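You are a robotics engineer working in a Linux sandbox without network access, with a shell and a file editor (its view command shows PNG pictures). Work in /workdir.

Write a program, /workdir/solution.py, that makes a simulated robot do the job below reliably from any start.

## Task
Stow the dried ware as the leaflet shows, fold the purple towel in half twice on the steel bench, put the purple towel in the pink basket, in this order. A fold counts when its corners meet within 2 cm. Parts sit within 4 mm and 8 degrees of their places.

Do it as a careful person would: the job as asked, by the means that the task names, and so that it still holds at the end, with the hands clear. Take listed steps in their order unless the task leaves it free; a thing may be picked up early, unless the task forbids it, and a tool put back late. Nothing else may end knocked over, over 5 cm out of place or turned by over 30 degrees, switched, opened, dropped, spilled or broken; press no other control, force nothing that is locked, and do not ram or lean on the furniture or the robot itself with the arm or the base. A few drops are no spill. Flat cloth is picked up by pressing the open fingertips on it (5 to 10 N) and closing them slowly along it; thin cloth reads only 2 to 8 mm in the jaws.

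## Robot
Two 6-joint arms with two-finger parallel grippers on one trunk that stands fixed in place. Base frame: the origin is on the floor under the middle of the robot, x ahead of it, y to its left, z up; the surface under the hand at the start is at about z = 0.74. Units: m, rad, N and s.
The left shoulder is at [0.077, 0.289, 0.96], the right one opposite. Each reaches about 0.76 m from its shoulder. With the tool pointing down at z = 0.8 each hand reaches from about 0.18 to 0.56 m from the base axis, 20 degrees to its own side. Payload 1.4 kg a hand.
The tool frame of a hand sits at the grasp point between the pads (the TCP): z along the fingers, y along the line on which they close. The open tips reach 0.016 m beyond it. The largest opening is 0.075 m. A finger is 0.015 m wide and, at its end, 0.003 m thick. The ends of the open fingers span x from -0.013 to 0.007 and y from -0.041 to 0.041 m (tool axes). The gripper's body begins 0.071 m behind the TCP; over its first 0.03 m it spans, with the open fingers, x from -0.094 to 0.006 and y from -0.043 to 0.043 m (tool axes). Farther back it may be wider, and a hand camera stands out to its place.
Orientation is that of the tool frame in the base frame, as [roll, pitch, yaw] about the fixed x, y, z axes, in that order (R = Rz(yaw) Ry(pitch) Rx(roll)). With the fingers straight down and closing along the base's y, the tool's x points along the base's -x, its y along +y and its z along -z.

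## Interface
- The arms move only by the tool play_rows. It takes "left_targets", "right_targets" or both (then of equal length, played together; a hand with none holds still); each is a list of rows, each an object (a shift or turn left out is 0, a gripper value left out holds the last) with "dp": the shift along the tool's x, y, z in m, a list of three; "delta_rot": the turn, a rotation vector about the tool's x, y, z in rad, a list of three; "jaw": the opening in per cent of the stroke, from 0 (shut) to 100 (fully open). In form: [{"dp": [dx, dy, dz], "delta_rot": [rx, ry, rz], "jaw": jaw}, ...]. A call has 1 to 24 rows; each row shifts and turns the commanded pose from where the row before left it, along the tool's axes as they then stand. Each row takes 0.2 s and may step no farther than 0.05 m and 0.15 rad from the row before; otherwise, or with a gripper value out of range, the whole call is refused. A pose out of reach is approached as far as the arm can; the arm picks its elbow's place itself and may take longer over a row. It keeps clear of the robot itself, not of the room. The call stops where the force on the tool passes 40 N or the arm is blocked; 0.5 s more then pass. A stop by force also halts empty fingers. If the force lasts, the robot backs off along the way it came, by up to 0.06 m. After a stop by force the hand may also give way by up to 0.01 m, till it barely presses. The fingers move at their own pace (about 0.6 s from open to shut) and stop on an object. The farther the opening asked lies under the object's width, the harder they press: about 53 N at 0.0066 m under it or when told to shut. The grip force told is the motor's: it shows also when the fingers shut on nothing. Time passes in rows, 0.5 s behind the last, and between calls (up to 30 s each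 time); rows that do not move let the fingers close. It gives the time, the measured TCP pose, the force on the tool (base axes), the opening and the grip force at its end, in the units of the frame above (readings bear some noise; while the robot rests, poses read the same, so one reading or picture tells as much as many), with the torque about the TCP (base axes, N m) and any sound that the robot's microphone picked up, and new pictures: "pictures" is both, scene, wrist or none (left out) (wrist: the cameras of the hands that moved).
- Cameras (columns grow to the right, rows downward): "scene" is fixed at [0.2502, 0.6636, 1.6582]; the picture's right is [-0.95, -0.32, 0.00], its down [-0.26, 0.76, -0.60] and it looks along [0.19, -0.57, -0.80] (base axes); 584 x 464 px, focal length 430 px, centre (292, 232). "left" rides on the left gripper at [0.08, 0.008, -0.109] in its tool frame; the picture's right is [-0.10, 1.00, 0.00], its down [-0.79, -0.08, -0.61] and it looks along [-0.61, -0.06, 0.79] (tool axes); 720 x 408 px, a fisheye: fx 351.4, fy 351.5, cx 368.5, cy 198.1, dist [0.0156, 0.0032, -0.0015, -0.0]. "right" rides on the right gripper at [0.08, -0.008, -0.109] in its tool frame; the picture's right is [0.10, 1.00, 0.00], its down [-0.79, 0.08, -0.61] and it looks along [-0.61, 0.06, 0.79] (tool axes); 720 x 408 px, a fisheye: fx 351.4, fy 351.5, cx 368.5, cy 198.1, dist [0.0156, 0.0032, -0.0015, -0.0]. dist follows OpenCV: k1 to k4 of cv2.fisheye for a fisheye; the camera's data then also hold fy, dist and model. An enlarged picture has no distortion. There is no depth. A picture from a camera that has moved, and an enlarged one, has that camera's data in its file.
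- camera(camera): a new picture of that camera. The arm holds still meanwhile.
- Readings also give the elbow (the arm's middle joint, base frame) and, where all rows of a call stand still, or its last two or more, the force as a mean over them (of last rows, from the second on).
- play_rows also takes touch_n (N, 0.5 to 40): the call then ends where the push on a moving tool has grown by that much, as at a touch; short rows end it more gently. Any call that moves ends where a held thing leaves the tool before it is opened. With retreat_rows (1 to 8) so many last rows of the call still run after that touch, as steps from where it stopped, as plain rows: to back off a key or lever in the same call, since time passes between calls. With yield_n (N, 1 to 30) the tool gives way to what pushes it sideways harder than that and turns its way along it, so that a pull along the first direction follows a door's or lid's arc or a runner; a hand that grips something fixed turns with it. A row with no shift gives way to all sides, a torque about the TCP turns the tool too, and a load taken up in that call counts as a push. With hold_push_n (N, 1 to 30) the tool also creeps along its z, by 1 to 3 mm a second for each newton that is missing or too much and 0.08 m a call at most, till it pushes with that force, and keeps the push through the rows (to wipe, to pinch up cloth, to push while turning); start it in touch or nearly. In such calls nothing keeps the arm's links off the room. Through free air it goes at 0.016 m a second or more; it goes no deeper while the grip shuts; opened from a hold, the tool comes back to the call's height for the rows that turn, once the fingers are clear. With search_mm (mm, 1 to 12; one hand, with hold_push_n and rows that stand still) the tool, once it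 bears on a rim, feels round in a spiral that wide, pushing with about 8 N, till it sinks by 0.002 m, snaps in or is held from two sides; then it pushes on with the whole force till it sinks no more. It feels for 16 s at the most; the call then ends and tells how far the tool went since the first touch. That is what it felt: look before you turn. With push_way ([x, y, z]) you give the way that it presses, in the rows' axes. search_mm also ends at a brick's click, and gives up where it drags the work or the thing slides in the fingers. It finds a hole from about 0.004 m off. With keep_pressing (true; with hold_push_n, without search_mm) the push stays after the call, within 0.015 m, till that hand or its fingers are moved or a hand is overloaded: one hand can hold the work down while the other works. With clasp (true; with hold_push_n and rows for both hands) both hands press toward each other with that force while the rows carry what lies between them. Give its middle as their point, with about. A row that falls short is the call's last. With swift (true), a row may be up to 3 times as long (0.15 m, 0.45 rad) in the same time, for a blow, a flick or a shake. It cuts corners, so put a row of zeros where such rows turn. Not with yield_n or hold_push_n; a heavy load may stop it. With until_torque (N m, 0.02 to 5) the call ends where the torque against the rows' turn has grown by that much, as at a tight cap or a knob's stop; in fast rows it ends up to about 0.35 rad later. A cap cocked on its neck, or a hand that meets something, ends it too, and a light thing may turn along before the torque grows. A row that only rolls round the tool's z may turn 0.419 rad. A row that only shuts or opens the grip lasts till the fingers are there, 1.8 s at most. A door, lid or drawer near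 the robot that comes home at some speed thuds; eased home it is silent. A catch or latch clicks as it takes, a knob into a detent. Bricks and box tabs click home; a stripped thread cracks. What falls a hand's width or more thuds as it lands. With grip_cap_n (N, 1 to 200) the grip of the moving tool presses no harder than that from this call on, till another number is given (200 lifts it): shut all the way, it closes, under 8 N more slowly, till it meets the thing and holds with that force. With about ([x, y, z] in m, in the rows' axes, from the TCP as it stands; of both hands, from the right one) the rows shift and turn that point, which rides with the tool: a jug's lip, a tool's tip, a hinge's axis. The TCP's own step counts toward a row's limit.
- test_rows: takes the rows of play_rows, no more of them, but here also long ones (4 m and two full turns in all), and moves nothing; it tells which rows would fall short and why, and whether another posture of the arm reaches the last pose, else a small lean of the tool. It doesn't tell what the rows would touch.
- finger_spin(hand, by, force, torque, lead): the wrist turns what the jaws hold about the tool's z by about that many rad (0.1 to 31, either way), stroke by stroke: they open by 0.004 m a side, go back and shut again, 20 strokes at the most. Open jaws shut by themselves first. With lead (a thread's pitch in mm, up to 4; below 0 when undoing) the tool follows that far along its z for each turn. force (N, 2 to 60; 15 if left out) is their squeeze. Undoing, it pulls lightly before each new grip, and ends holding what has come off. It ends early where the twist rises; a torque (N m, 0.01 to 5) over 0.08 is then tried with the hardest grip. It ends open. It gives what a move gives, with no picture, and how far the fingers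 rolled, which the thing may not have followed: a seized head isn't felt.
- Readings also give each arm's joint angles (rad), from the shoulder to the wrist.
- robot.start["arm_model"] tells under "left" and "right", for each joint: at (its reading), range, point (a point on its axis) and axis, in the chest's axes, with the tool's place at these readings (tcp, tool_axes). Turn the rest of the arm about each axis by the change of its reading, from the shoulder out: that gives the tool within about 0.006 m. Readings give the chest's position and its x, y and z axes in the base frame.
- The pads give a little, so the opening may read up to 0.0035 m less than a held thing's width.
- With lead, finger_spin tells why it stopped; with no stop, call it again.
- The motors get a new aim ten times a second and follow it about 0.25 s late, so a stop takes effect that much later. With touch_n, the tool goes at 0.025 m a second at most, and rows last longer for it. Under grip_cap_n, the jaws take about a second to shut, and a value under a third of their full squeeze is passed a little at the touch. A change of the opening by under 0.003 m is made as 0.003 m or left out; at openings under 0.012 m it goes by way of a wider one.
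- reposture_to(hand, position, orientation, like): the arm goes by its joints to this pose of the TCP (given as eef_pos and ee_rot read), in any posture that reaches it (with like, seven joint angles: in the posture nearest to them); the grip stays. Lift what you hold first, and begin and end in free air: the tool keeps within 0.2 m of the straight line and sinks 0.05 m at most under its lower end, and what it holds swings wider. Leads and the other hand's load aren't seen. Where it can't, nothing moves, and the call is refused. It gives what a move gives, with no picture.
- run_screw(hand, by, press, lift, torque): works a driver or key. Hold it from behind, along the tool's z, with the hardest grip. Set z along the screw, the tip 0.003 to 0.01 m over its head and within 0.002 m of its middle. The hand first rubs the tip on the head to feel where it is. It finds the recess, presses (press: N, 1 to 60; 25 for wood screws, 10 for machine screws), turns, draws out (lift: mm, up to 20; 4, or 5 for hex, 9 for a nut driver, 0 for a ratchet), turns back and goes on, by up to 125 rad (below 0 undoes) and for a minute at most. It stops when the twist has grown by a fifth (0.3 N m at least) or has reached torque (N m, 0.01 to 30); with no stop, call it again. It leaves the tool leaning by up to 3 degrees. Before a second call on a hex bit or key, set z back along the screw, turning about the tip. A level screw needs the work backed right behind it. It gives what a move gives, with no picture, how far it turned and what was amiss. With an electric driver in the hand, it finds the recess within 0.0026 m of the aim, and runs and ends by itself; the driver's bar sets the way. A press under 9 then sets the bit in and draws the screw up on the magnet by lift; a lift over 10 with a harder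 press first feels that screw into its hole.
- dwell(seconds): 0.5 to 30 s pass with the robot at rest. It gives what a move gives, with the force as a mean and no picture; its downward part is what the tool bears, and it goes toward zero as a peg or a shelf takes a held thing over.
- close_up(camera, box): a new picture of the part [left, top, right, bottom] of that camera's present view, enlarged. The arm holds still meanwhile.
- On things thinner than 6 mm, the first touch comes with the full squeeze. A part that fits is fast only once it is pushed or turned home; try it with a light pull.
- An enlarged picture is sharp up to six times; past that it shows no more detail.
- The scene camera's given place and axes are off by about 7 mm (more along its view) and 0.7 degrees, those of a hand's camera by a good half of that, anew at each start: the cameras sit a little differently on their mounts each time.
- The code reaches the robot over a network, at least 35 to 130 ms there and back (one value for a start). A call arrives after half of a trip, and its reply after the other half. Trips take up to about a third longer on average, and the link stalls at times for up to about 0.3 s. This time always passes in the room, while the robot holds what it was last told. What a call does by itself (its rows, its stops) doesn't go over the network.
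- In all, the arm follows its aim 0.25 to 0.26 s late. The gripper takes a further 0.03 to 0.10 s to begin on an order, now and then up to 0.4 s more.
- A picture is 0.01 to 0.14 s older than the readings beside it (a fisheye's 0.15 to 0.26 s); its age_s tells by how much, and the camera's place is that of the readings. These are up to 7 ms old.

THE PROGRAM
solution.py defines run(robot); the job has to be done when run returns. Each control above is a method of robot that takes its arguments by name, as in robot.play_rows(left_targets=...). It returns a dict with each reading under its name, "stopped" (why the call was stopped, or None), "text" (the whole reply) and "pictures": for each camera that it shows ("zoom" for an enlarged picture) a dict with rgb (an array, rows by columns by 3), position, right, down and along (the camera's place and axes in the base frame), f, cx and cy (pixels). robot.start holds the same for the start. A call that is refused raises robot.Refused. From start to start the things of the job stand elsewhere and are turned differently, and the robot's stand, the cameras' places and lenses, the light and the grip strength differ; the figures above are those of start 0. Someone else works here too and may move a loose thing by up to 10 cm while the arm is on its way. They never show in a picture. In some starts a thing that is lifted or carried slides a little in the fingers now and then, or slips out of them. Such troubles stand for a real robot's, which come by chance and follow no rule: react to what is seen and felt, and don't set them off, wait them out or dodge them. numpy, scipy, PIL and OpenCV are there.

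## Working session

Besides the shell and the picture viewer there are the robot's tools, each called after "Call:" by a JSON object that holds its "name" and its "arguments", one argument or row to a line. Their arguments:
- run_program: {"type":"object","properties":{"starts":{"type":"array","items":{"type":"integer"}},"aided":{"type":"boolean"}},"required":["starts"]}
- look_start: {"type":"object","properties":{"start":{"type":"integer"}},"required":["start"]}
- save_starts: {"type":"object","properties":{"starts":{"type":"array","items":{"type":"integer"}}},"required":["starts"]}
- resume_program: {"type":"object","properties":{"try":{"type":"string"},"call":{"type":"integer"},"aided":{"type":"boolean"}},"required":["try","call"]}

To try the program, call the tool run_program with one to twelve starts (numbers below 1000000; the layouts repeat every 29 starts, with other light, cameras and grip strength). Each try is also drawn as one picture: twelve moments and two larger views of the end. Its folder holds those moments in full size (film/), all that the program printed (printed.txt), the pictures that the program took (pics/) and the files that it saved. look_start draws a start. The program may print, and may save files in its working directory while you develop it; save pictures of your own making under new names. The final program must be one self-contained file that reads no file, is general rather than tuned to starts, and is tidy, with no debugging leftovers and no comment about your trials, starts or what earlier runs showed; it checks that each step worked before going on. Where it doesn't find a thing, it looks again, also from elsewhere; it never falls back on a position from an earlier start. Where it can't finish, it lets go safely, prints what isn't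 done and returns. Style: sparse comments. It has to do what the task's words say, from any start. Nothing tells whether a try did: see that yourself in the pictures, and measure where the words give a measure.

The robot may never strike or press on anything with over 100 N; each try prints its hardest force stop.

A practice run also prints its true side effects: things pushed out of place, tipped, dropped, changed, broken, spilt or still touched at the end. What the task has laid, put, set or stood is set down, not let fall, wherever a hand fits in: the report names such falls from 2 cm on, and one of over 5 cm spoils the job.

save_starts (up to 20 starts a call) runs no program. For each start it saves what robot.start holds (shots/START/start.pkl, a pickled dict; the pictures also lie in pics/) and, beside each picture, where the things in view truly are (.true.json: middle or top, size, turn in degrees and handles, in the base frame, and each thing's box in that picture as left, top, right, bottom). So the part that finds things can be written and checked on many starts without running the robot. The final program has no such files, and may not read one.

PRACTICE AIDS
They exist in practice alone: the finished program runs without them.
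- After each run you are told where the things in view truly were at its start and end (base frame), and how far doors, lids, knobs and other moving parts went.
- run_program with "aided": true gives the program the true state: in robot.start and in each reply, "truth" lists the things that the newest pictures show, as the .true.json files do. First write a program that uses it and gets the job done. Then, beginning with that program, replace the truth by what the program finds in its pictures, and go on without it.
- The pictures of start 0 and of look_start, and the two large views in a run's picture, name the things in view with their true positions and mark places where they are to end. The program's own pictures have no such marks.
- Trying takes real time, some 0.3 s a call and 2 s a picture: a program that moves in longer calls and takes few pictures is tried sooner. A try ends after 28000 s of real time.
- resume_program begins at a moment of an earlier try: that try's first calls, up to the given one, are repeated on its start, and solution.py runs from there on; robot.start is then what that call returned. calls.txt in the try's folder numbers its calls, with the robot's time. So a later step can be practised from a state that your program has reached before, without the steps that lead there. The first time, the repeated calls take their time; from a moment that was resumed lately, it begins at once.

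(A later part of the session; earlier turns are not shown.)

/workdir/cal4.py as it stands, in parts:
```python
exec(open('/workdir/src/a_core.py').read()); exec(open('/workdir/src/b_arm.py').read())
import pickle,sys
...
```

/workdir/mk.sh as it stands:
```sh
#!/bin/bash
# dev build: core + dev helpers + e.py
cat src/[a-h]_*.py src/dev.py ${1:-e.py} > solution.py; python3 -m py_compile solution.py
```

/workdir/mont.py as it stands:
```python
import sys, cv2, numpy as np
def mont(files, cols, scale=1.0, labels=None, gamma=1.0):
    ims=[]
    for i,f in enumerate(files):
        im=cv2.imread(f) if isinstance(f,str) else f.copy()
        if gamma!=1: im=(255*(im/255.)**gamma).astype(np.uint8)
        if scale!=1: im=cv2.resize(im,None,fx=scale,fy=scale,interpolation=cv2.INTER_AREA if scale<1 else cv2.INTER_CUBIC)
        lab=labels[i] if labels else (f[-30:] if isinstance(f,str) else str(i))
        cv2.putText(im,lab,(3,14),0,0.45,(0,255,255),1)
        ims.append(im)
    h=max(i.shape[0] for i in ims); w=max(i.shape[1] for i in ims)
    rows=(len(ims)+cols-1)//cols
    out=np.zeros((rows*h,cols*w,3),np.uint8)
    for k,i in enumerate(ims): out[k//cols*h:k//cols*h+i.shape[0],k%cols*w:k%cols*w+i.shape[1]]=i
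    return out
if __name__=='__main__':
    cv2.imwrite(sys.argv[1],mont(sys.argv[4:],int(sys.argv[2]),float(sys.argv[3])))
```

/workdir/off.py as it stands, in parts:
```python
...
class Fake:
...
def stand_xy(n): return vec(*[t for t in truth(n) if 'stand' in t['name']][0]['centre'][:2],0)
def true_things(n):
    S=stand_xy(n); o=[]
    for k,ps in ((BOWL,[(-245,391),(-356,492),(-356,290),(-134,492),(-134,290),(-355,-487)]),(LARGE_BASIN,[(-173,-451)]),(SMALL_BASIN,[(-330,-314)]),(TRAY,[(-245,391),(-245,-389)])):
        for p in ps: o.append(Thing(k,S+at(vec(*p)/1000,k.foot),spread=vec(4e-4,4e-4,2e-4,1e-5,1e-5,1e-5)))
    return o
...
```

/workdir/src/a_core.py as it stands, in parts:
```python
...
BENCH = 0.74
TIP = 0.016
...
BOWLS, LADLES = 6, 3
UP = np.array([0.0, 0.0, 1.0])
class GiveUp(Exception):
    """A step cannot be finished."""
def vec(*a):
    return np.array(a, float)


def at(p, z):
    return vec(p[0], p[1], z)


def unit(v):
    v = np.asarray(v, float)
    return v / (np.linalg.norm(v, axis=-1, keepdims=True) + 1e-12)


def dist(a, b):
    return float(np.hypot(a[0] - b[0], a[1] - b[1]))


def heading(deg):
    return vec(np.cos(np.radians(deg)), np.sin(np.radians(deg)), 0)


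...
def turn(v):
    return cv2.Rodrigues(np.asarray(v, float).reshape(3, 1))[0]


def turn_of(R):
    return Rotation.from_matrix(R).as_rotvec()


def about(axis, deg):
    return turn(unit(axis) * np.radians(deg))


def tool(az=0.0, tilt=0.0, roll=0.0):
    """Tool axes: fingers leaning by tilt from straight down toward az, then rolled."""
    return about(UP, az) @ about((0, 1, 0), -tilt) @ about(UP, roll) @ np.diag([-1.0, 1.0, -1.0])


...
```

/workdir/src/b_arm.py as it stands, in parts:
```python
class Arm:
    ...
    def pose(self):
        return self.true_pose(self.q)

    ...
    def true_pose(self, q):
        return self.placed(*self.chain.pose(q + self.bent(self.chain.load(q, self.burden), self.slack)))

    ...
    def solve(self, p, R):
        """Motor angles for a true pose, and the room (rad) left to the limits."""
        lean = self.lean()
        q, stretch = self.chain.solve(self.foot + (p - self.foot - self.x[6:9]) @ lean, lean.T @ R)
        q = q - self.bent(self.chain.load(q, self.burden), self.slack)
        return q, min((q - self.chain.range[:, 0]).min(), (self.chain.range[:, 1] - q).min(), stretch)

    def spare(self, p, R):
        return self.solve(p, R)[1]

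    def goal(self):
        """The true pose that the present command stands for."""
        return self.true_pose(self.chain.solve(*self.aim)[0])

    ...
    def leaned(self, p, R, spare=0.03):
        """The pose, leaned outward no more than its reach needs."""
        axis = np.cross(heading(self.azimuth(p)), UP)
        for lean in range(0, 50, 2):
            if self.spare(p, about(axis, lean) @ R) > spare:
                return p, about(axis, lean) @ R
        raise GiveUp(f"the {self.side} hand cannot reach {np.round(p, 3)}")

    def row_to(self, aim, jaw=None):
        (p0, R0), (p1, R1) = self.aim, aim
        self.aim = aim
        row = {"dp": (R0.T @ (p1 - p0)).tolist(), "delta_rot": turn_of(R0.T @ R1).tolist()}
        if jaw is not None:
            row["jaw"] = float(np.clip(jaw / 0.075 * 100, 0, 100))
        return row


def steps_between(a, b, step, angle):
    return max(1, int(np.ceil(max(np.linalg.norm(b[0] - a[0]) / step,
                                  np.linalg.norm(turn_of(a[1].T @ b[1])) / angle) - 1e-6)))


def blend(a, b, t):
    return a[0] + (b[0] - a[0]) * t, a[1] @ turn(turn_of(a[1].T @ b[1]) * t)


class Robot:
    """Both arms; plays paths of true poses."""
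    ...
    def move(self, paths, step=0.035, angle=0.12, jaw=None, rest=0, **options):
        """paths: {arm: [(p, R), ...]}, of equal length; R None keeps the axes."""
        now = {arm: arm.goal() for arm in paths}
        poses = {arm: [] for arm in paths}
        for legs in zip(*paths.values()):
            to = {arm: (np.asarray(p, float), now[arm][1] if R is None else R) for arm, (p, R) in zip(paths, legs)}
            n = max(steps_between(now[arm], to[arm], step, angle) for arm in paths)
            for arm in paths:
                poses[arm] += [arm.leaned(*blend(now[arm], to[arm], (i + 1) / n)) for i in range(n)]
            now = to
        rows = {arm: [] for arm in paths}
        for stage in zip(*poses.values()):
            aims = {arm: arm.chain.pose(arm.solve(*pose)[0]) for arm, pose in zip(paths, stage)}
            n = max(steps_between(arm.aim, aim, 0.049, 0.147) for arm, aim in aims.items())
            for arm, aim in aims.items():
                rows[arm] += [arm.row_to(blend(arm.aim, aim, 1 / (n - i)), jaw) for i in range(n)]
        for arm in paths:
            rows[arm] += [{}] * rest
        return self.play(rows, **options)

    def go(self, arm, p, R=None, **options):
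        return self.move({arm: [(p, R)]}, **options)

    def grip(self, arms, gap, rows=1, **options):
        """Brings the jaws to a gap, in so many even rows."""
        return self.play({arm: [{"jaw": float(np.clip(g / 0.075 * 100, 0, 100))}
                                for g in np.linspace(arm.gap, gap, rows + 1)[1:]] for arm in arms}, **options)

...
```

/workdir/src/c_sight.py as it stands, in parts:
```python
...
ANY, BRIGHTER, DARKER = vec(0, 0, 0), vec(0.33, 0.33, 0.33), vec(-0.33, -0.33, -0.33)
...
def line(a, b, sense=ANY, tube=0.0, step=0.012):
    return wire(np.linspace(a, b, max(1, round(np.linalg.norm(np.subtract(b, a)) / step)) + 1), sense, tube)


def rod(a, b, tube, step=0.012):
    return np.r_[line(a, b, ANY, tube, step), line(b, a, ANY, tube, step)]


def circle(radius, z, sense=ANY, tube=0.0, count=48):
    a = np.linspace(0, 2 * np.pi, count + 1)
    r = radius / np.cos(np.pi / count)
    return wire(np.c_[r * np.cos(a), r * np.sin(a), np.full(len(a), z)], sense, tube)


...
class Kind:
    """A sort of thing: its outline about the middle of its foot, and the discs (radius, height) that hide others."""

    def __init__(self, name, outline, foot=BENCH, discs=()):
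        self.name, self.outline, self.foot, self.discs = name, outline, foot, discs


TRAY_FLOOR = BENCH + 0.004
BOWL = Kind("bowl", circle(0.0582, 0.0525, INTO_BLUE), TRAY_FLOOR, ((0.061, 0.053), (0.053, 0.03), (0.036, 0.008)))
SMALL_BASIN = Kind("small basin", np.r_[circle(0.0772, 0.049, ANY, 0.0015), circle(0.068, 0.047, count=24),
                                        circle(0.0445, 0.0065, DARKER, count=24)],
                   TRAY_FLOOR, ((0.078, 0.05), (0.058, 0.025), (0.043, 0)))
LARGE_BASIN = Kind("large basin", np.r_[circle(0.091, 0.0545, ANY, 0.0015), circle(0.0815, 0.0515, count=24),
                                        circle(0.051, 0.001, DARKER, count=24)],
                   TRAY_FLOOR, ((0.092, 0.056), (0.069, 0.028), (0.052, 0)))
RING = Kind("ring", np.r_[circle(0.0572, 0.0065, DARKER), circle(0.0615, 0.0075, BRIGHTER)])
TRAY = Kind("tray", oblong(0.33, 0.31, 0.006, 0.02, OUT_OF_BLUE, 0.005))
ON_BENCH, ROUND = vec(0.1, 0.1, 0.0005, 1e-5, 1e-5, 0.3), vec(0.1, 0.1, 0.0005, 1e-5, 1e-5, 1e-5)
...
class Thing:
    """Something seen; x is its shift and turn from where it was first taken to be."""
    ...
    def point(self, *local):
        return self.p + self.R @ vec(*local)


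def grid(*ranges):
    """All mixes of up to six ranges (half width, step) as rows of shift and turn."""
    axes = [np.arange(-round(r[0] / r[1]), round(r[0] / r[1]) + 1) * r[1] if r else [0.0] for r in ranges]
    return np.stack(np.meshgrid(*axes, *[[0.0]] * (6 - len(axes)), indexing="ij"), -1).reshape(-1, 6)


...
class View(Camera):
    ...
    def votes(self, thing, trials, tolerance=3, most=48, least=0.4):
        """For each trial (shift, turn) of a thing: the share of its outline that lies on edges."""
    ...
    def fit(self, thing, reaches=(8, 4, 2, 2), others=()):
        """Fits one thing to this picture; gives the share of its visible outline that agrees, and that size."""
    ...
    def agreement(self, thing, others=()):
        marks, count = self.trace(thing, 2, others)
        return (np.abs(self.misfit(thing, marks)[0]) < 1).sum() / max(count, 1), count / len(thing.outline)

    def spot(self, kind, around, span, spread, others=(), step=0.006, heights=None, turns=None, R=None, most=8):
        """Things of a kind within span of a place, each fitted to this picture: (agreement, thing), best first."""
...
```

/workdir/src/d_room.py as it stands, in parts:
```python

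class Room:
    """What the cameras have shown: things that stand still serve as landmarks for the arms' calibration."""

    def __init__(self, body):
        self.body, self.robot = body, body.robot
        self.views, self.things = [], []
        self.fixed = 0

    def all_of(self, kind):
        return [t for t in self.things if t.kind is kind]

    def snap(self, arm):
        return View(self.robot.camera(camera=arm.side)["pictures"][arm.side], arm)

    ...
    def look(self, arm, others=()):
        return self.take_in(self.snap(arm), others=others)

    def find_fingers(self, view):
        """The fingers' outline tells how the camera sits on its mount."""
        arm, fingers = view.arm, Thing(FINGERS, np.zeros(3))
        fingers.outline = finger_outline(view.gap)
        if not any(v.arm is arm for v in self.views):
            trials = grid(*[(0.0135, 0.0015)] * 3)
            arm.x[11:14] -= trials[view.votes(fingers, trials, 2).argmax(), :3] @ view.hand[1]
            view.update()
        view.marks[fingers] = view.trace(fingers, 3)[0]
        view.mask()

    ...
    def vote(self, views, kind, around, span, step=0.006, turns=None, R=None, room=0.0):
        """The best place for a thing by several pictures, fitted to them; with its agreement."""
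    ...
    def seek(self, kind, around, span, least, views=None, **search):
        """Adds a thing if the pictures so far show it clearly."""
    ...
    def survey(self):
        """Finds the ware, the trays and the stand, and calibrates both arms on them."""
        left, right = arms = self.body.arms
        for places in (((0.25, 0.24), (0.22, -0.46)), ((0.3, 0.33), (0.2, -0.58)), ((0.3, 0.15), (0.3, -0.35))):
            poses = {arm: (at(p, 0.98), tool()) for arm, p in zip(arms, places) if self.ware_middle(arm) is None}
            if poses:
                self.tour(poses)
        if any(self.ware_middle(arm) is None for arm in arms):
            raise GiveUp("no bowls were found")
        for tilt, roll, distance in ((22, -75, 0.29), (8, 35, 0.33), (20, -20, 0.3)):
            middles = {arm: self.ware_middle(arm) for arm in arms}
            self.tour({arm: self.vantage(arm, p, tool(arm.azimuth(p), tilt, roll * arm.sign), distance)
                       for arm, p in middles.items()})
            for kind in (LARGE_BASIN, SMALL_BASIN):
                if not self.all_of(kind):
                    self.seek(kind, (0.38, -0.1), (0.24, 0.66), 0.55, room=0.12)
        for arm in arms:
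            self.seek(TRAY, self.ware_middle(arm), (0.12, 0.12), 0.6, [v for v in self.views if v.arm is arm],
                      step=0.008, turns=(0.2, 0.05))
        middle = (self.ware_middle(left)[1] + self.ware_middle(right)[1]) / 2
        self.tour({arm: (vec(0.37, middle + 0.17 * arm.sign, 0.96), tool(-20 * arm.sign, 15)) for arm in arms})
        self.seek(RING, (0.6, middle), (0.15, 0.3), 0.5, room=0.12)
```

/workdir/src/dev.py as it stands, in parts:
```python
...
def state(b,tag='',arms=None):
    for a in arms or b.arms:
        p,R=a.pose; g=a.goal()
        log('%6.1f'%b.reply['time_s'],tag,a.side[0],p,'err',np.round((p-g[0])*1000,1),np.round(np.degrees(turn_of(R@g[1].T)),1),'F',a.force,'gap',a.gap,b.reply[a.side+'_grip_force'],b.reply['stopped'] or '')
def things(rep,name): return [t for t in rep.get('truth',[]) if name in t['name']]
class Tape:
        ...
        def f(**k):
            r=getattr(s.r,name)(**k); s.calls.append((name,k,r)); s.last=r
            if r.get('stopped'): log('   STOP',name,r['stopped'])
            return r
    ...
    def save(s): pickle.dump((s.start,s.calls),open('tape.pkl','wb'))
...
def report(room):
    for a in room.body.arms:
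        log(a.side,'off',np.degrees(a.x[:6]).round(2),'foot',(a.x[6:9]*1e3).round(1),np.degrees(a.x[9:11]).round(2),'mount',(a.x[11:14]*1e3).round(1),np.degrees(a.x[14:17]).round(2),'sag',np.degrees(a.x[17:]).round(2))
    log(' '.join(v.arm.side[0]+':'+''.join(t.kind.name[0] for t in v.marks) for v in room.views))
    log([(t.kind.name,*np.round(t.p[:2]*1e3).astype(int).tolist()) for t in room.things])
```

View /workdir/v/a.png

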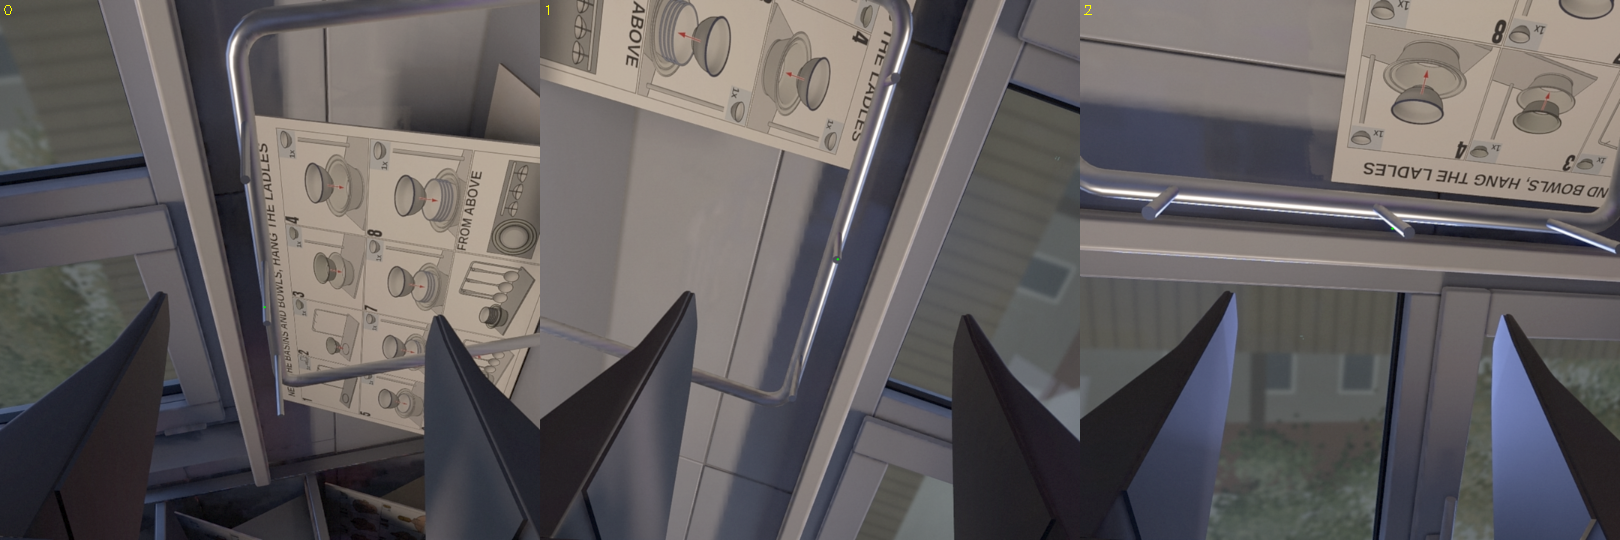

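```bash
cd /workdir
python3 - <<'E'
s=open('src/c_sight.py').read()
s=s.replace('''    def __init__(self, name, outline, foot=BENCH, discs=()):
        self.name, self.outline, self.foot, self.discs = name, outline, foot, discs
''','''    def __init__(self, name, outline, foot=BENCH, discs=()):
        self.name, self.outline, self.foot, self.discs = name, outline, foot, discs
        self.radius, self.height = discs[0] if discs else (0, 0)
''')
s=s.replace('''RING = Kind("ring", np.r_[circle(0.0572, 0.0065, DARKER), circle(0.0615, 0.0075, BRIGHTER)])
''','''RING = Kind("ring", np.r_[circle(0.0572, 0.0075, DARKER), circle(0.0615, 0.0085, BRIGHTER)])
# The stand's axes have their origin in the ring.
POSTS = [(vec(0.0735, y, 0.01), vec(0.0735, y, 0.255)) for y in (-0.102, -0.336)]
RAIL = vec(0.0735, -0.122, 0.275), vec(0.0735, -0.316, 0.275)
PEGS = [(vec(0.0735, y, 0.275), vec(0.015, y, 0.28)) for y in (-0.1405, -0.219, -0.2975)]
STAND = Kind("stand", np.concatenate([RING.outline, *[rod(a, b, 0.004, 0.02) for a, b in (*POSTS, RAIL)],
                                      line((-0.0988, 0.09, 0.003), (-0.0988, -0.34, 0.003), BRIGHTER, step=0.015)]))
''')
open('src/c_sight.py','w').write(s)

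s=open('src/d_room.py').read()
s=s.replace('''        self.seek(RING, (0.6, middle), (0.15, 0.3), 0.5, room=0.12)
''','''        ring, share = self.vote(self.views[-4:], RING, (0.6, middle), (0.15, 0.3), room=0.12)
        if share < 0.5:
            raise GiveUp("the stand was not found")
        self.stand = self.seek(STAND, ring.p, (0.003, 0.003), 0.3, step=0.003, turns=(0.3, 0.01))
        self.fixed = len(self.views)
''')
s=s.replace('''    def find_fingers''','''    def locate(self, view, thing):
        """A loose thing as this picture shows it; it may have been moved. None if it is not seen."""
        seen = Thing(thing.kind, thing.p)
        others = [t for t in self.things if t is not thing]
        share, size = view.fit(seen, (4, 2, 2), others)
        if share < SURE[thing.kind] or size < 0.35:
            found = [f for f in view.spot(thing.kind, thing.p, 0.13, ROUND, others, 0.005)
                     if f[0] > SURE[thing.kind] and all(dist(f[1].p, t.p) > 0.09 for t in others if t.kind.discs)]
            if not found:
                return None
            seen = found[0][1]
        self.things = [*others, seen]
        return seen

    def clearance(self, points, skip=()):
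        """About how far the nearest of these points stays from the bench and what stands on it."""
        gaps = [points[:, 2] - BENCH - 0.008]
        for thing in self.things:
            if thing.kind.discs and thing not in skip:
                gaps.append(np.maximum(np.linalg.norm((points - thing.p)[:, :2], axis=1) - thing.kind.radius,
                                       points[:, 2] - thing.p[2] - thing.kind.height))
        local = (points - self.stand.p) @ self.stand.R
        for a, b in (*POSTS, RAIL, *PEGS):
            t = ((local - a) @ (b - a) / ((b - a) @ (b - a))).clip(0, 1)
            gaps.append(np.linalg.norm(local - a - t[:, None] * (b - a), axis=1) - 0.015)
        return np.min(gaps)

    def find_fingers''')
s=s.replace('''

class Room:''','''

SURE = {BOWL: 0.7, SMALL_BASIN: 0.45, LARGE_BASIN: 0.45}


def hand_points(p, R, gap):
    """Points on a hand's outside: those of the fingers, and those of its body and camera."""
    finger = np.array([[0, 3, 16], [6, 7, -12], [-22, 5, -12], [8, 17, -40], [-38, 12, -40], [8, 24, -68], [-50, 22, -68]]) * 1e-3
    body = [(x, y, z) for x in (0.006, -0.045, -0.094) for y in (-0.05, 0, 0.05) for z in (-0.07, -0.11)]
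    body += [(x, y, z) for x in (0.05, 0.098) for y in (-0.024, 0.024) for z in (-0.095, -0.135)]
    body += [(x, y, z) for x in (-0.005, -0.085) for y in (-0.04, 0.04) for z in (-0.17, -0.24)]
    fingers = np.concatenate([(finger + vec(0, gap / 2, 0)) * (1, s, 1) for s in (1, -1)])
    return p + fingers @ R.T, p + np.array(body) @ R.T


class Room:''',1)
s=s.replace("self.fixed = 0\n","self.fixed, self.stand = 0, None\n")
s=s.replace("self.seek(kind, (0.38, -0.1), (0.24, 0.66), 0.55, room=0.12)","self.seek(kind, (0.38, -0.1), (0.24, 0.66), 0.42, room=0.12)")
open('src/d_room.py','w').write(s)

s=open('src/b_arm.py').read()
s=s.replace('''    def grip(self''','''    def shift(self, arm, by, **options):
        return self.go(arm, arm.goal()[0] + by, **options)

    def trim(self, arm, p, R, within=0.001, tries=3):
        """Corrects the command till the soft joints have brought the hand to a pose."""
        for _ in range(tries):
            (at_p, at_R), (aim_p, aim_R) = arm.pose, arm.goal()
            if np.linalg.norm(p - at_p) < within and np.linalg.norm(turn_of(R @ at_R.T)) < 0.02:
                break
            stopped = self.go(arm, aim_p + p - at_p, R @ at_R.T @ aim_R, step=0.01, rest=1)
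            if stopped:
                return stopped
        return None

    def grip(self''')
s=s.replace('''    def row_to''','''    def midway(self, a, b):
        """The pose halfway between two, turned the way round that the wrist can go."""
        return (a[0] + b[0]) / 2, self.true_pose((self.solve(*a)[0] + self.solve(*b)[0]) / 2)[1]

    def row_to''')
s=s.replace('''        now = {arm: arm.goal() for arm in paths}
''','''        now = {arm: arm.goal() for arm in paths}
''')
s=s.replace('''            n = max(steps_between(now[arm], to[arm], step, angle) for arm in paths)
            for arm in paths:
                poses[arm] += [arm.leaned(*blend(now[arm], to[arm], (i + 1) / n)) for i in range(n)]
            now = to
''','''            stages = [to]
            if any(np.linalg.norm(turn_of(now[arm][1].T @ to[arm][1])) > 1.6 for arm in paths):
                stages = [{arm: arm.midway(now[arm], to[arm]) for arm in paths}, to]
            for to in stages:
                n = max(steps_between(now[arm], to[arm], step, angle) for arm in paths)
                for arm in paths:
                    poses[arm] += [arm.leaned(*blend(now[arm], to[arm], (i + 1) / n)) for i in range(n)]
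                now = to
''')
open('src/b_arm.py','w').write(s)
E
cat > src/e_ware.py <<'E'


# For a pinch on the rim: its radius and height, the slope of the wall, how deep the tips go, the mass, the nesting step.
PINCH = {BOWL: (0.0595, 0.053, 22, 0.014, 0.2),
         SMALL_BASIN: (0.0745, 0.05, 42, 0.02, 0.1),
         LARGE_BASIN: (0.0885, 0.056, 42, 0.024, 0.15)}
SEAT = {LARGE_BASIN: 0.005, SMALL_BASIN: 0.003, BOWL: 0.003}
BOWL_STEP = 0.013
AJAR = 0.032


def pinch_pose(kind, centre, azimuth, side, lean):
    """The hand's pose for a pinch on the rim of an upright vessel."""
    radius, height, slope, depth, _ = PINCH[kind]
    square = tool(azimuth + 180, slope, 90 * side)
    R = square @ about((0, 1, 0), lean)
    return centre + radius * heading(azimuth) + height * UP + depth * square[:, 2] - TIP * R[:, 2], R


def upright(axis):
    """The least turn that makes an axis vertical."""
    return turn(unit(np.cross(axis, UP)) * np.arccos(np.clip(axis[2], -1, 1)))


class Job:
    """What the steps share: the robot, the room and ways through it."""

    def __init__(self, room):
        self.room, self.body = room, room.body

    def travel(self, arm, p, R, over=0.9, **options):
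        """Goes up, across and down to a pose."""
        start, R0 = arm.goal()
        path = [(at(start, over), R0)] if start[2] < over - 0.01 and dist(start, p) > 0.03 else []
        if p[2] < over - 0.01 and dist(start, p) > 0.03:
            path.append((at(p, over), R))
        return self.body.move({arm: [*path, (p, R)]}, **options)

    def park(self, arm, **options):
        if dist(arm.p, (0.26, 0.33 * arm.sign)) > 0.02:
            self.travel(arm, vec(0.26, 0.33 * arm.sign, 0.97), tool(), 0.95, **options)

    def ease(self, arm, p, R, gap, skip=(), back=0.0):
        """How well a pose suits: 0 is best, above 1 it cannot be taken."""
        reach = min(arm.spare(p, R), arm.spare(p + back * UP, R))
        if reach < 0.06:
            return 9.0
        fingers, body = hand_points(p, R, gap)
        room = min(self.room.clearance(fingers, skip), self.room.clearance(body) - 0.004)
        inner = dist(p - 0.2 * R[:, 2], arm.foot)
        if room < 0.002 or inner < 0.13:
            return 9.0
        return 0.35 * max(0, 1 - reach / 0.3) + 0.4 * max(0, 1 - room / 0.015) + 0.2 * max(0, 1 - inner / 0.2)


class Stacking(Job):
    """Nests the basins and bowls on the stand's ring."""

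    def __init__(self, room):
        super().__init__(room)
        self.stack = []

    def seat(self, kind):
        if not self.stack:
            return self.room.stand.point(0, 0, SEAT[kind])
        top = self.stack[-1]
        if top.kind is BOWL:
            return top.p + BOWL_STEP * UP
        return at(self.room.stand.p, top.p[2] + SEAT[kind])

    def hover(self):
        return max([BENCH + 0.06] + [t.p[2] + t.kind.height for t in self.stack]) + 0.015

    def plan(self, arm, thing):
        """The pinch that suits both the vessel's place and its seat."""
        kind, seat, plans = thing.kind, self.seat(thing.kind), []
        home = arm.azimuth(seat) + 180
        for side in (1, -1):
            for lean in (0, -12, -24, -36, -45):
                there = min(self.ease(arm, *pinch_pose(kind, seat, home + a, side, lean), 0.02, self.stack, self.hover() - seat[2])
                            for a in range(-90, 91, 15))
                if there < 1:
                    here, azimuth = min((self.ease(arm, *pinch_pose(kind, thing.p, a, side, lean), AJAR, [thing], 0.07), a)
                                        for a in range(0, 360, 10))
                    plans.append((here + there + abs(lean) / 100, azimuth, side, lean))
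        if not plans or min(plans)[0] > 5:
            raise GiveUp(f"the {kind.name} is out of reach")
        return min(plans)[1:]

    def in_hand(self, view, held):
        """The held vessel's pose in the hand, measured anew; None if it is not there."""
        (p, R), (kind, offset, axes) = view.hand, held
        thing = Thing(kind, p + R @ offset, R @ axes, vec(0.008, 0.008, 0.008, 0.12, 0.12, 0.12))
        share, _ = view.agreement(thing)
        if share < SURE[kind] + 0.1:
            trials = grid((0.006, 0.003), None, (0.009, 0.003), (0.3, 0.025), (0.3, 0.025), (0.1, 0.05))
            pivot = p + 0.008 * R[:, 2] - thing.p
            spins = trials[:, 3:] @ R.T
            trials = np.c_[trials[:, :3] @ R.T + pivot - Rotation.from_rotvec(spins).apply(pivot), spins]
            thing.x = thing.mean = trials[view.votes(thing, trials, 4, 32).argmax()]
            view.fit(thing, (8, 5))
        share, size = view.fit(thing, (3, 2, 2))
        log('   in hand %.2f %.2f'%(share,size),(R.T@(thing.p-p)*1e3).round(1),'tilt',np.degrees(np.arccos(thing.R[2,2])).round(1),(R.T@np.degrees(np.cross(UP,thing.R[:,2]))).round(1))
        if share < SURE[kind] or size < 0.25:
            return None
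        return kind, R.T @ (thing.p - p), R.T @ thing.R

    def pick(self, arm, thing):
        body, room = self.body, self.room
        for _ in range(4):
            pinch = self.plan(arm, thing)
            log('plan',thing.kind.name,pinch)
            p, R = pinch_pose(thing.kind, thing.p, *pinch)
            self.travel(arm, p - 0.035 * R[:, 2] + 0.025 * UP, R, 0.88, jaw=AJAR, rest=3)
            seen = room.locate(room.look(arm), thing)
            if seen is None:
                raise GiveUp("lost")
            moved, thing = dist(seen.p, thing.p), seen
            log('   moved',moved)
            if moved < 0.012:
                break
        p, R = pinch_pose(thing.kind, thing.p, *pinch)
        body.go(arm, p - 0.022 * R[:, 2], R, step=0.02, rest=1)
        body.trim(arm, p - 0.022 * R[:, 2], R, 0.002, 1)
        body.shift(arm, 0.022 * R[:, 2], step=0.008, rest=1)
        state(body,'at grasp',[arm]); log('   miss',R.T@(arm.p-p)*1e3)
        body.trim(arm, p, R, 0.0015, 1)
        p, R = arm.pose
        body.grip([arm], 0.012, 2)
        body.grip([arm], 0)
        state(body,'closed',[arm])
        held = thing.kind, R.T @ (thing.p - p), R.T
        log('   expect',held[1]*1e3)
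        room.things.remove(thing)
        arm.burden = PINCH[thing.kind][4]
        body.shift(arm, 0.03 * UP, step=0.01, rest=3)
        state(body,'lifted',[arm])
        view=room.snap(arm); tr(body.robot.last,thing.kind,arm.p)
        return self.in_hand(view, held)

    def holding(self, arm, held, centre, spin=0.0, R=None):
        """The hand's pose that holds the vessel upright at a place."""
        R = arm.R if R is None else R
        R = about(UP, spin) @ upright(R @ held[2][:, 2]) @ R
        return centre - R @ held[1], R

    def carried(self, arm, held):
        p, R = arm.pose
        return Thing(held[0], p + R @ held[1], R @ held[2])

    def put(self, arm, held):
        body, room, kind = self.body, self.room, held[0]
        seat, high = self.seat(kind), self.hover()
        cost, spin = min((self.ease(arm, *self.holding(arm, held, seat, s), 0.02, self.stack, high - seat[2]), s) for s in range(0, 360, 6))
        log('   put',cost,spin)
        first = self.holding(arm, held, at(self.carried(arm, held).p, BENCH + 0.08))
        last = self.holding(arm, held, at(seat, high), spin)
        before = last[0] - 0.1 * heading(arm.azimuth(seat)), last[1]
        middle = arm.midway(first, before)
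        middle = self.holding(arm, held, at(middle[0] + middle[1] @ held[1], high), R=middle[1])
        body.move({arm: [first, middle, before, last]}, step=0.03, angle=0.1, rest=3)
        state(body,'hover',[arm])
        view = room.look(arm, [self.carried(arm, held)])
        log('   marks',[t.kind.name for t in view.marks],np.degrees(view.x).round(2)); tr(body.robot.last,kind,arm.p)
        held = self.in_hand(view, held)
        seat = self.seat(kind)
        above = 0.008 if kind is not SMALL_BASIN else 0.016
        p, R = self.holding(arm, held, seat + above * UP)
        body.trim(arm, at(p, arm.p[2]), R, 0.002, 1)
        body.shift(arm, (p[2] - arm.p[2]) * UP, step=0.012, rest=1)
        state(body,'low',[arm]); log('   miss',(arm.p-p)*1e3)
        body.trim(arm, p, R, 0.0008)
        state(body,'trim',[arm]); log('   miss',(arm.p-p)*1e3)
        view = room.snap(arm); tr(body.robot.last,kind,arm.p); log('   est',self.carried(arm,held).p-room.stand.p)
        body.shift(arm, -0.009 * UP, step=0.003, rest=1)
        state(body,'down',[arm]); log('   miss',(arm.p-p)*1e3)
        view = room.snap(arm); tr(body.robot.last,kind,arm.p); log('   est',self.carried(arm,held).p-room.stand.p)
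        body.grip([arm], arm.gap + 0.01, 3)
        arm.burden = 0
        state(body,'open',[arm])
        view = room.snap(arm); tr(body.robot.last,kind,arm.p)
        body.shift(arm, -0.03 * arm.R[:, 2], step=0.008)
        body.shift(arm, 0.045 * UP - 0.01 * heading(arm.azimuth(seat)), jaw=AJAR, rest=3)
        thing = Thing(kind, seat, spread=vec(0.006, 0.006, 0.008, 0.06, 0.06, 1e-5))
        view = room.look(arm, [thing]); tr(body.robot.last,kind,arm.p)
        share = view.fit(thing, (8, 5, 3, 2, 2))
        log('   placed',share,(thing.p-room.stand.p)*1e3,np.degrees(thing.x[3:]))
        self.stack.append(thing)
        room.things.append(thing)

    def run(self):
        room = self.room
        for kind in [LARGE_BASIN, SMALL_BASIN] + [BOWL] * BOWLS:
            loose = [t for t in room.all_of(kind) if t not in self.stack]
            thing = min(loose, key=lambda t: dist(t.p, room.stand.p) - (t.p[1] < 0))
            arm = self.body.left if thing.p[1] > room.stand.p[1] - 0.15 else self.body.right
            self.park(self.body.left if arm is self.body.right else self.body.right)
            self.put(arm, self.pick(arm, thing))
E
cat >> src/dev.py <<'E'
STANDXY=[]
def tr(rep,kind,near):
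    for t in things(rep,'stand'): STANDXY[:]=[vec(*t['centre'][:2],.74)+(0,.1245,0)]
    T=things(rep,{'bowl':'bowl','small basin':'small nest','large basin':'large nest'}[kind.name])
    if T and STANDXY:
        T=sorted(T,key=lambda t:np.linalg.norm(vec(*t['centre'])-near-(0,0,.2)) if dist(t['centre'],near)<.12 else 9)[:1]
        log('   TRUE',[(np.round((vec(*t['centre'])-STANDXY[0])*1e3,1).tolist(),t['tilt']) for t in T])
E
cat > e.py <<'E'
def run(robot):
  robot=Tape(robot)
  try:
    b=Robot(robot); L,R=b.arms; room=Room(b); t0=time.process_time()
    room.survey(); report(room); log(time.process_time()-t0,b.reply['time_s'])
    for c in robot.calls: tr(c[2],BOWL,vec(9,9,9)) if things(c[2],'stand') and not STANDXY else 0
    Stacking(room).run(); report(room)
  finally: robot.save()
E
./mk.sh; python3 - <<'E'
from off import *
def log(*a): pass
import off; off.log=log
for n in (0,1,7,21):
    b=Robot(Fake(n)); room=Room(b); S=stand_xy(n); room.things=true_things(n); room.stand=Thing(STAND,S+(0,.1245,.74)); st=Stacking(room); t0=time.time()
    out=[]
    for k in [LARGE_BASIN,SMALL_BASIN]+[BOWL]*6:
        t=min([t for t in room.all_of(k) if t not in st.stack],key=lambda t:dist(t.p,room.stand.p)-(t.p[1]<0)); a=b.left if t.p[1]>0 else b.right
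        try: out.append(st.plan(a,t))
        except GiveUp as e: out.append(None)
        room.things.remove(t); t=Thing(k,st.seat(k)); st.stack.append(t); room.things.append(t)
    print(n,S,out,time.time()-t0)
E
```

```text
0 [ 0.595 -0.131  0.   ] [(80, 1, 0), (60, 1, 0), (30, 1, 0), (90, 1, 0), (80, 1, 0), (110, 1, 0), (10, 1, 0), (0, 1, 0)] 2.7202441692352295
1 [ 0.645 -0.081  0.   ] [(90, 1, 0), (80, 1, 0), (0, 1, -36), (100, 1, 0), (90, 1, 0), (180, -1, 0), (220, -1, 0), (260, -1, 0)] 2.64841890335083
7 [ 0.595 -0.18   0.   ] [(70, 1, 0), (50, 1, 0), (40, 1, 0), (80, 1, 0), (250, -1, 0), (170, -1, 0), (190, -1, 0), (0, -1, 0)] 2.97532057762146
21 [ 0.645 -0.13   0.   ] [(80, 1, 0), (70, 1, 0), (40, 1, 0), (170, -1, 0), (170, -1, 0), (180, -1, 0), (0, 1, -36), (40, 1, -36)] 2.1866836547851562
```

```bash
cd /workdir && cat mk.sh && wc -l src/*.py e.py off.py && cat e.py
```

```text
#!/bin/bash
# dev build: core + dev helpers + e.py
cat src/[a-h]_*.py src/dev.py ${1:-e.py} > solution.py; python3 -m py_compile solution.py
  170 src/a_core.py
  191 src/b_arm.py
  343 src/c_sight.py
  205 src/d_room.py
   41 src/dev.py
  198 src/e_ware.py
   55 src/x0.py
    8 e.py
   65 off.py
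 1276 total
def run(robot):
  robot=Tape(robot)
  try:
    b=Robot(robot); L,R=b.arms; room=Room(b); t0=time.process_time()
    room.survey(); report(room); log(time.process_time()-t0,b.reply['time_s'])
    for c in robot.calls: tr(c[2],BOWL,vec(9,9,9)) if things(c[2],'stand') and not STANDXY else 0
    Stacking(room).run(); report(room)
  finally: robot.save()
```

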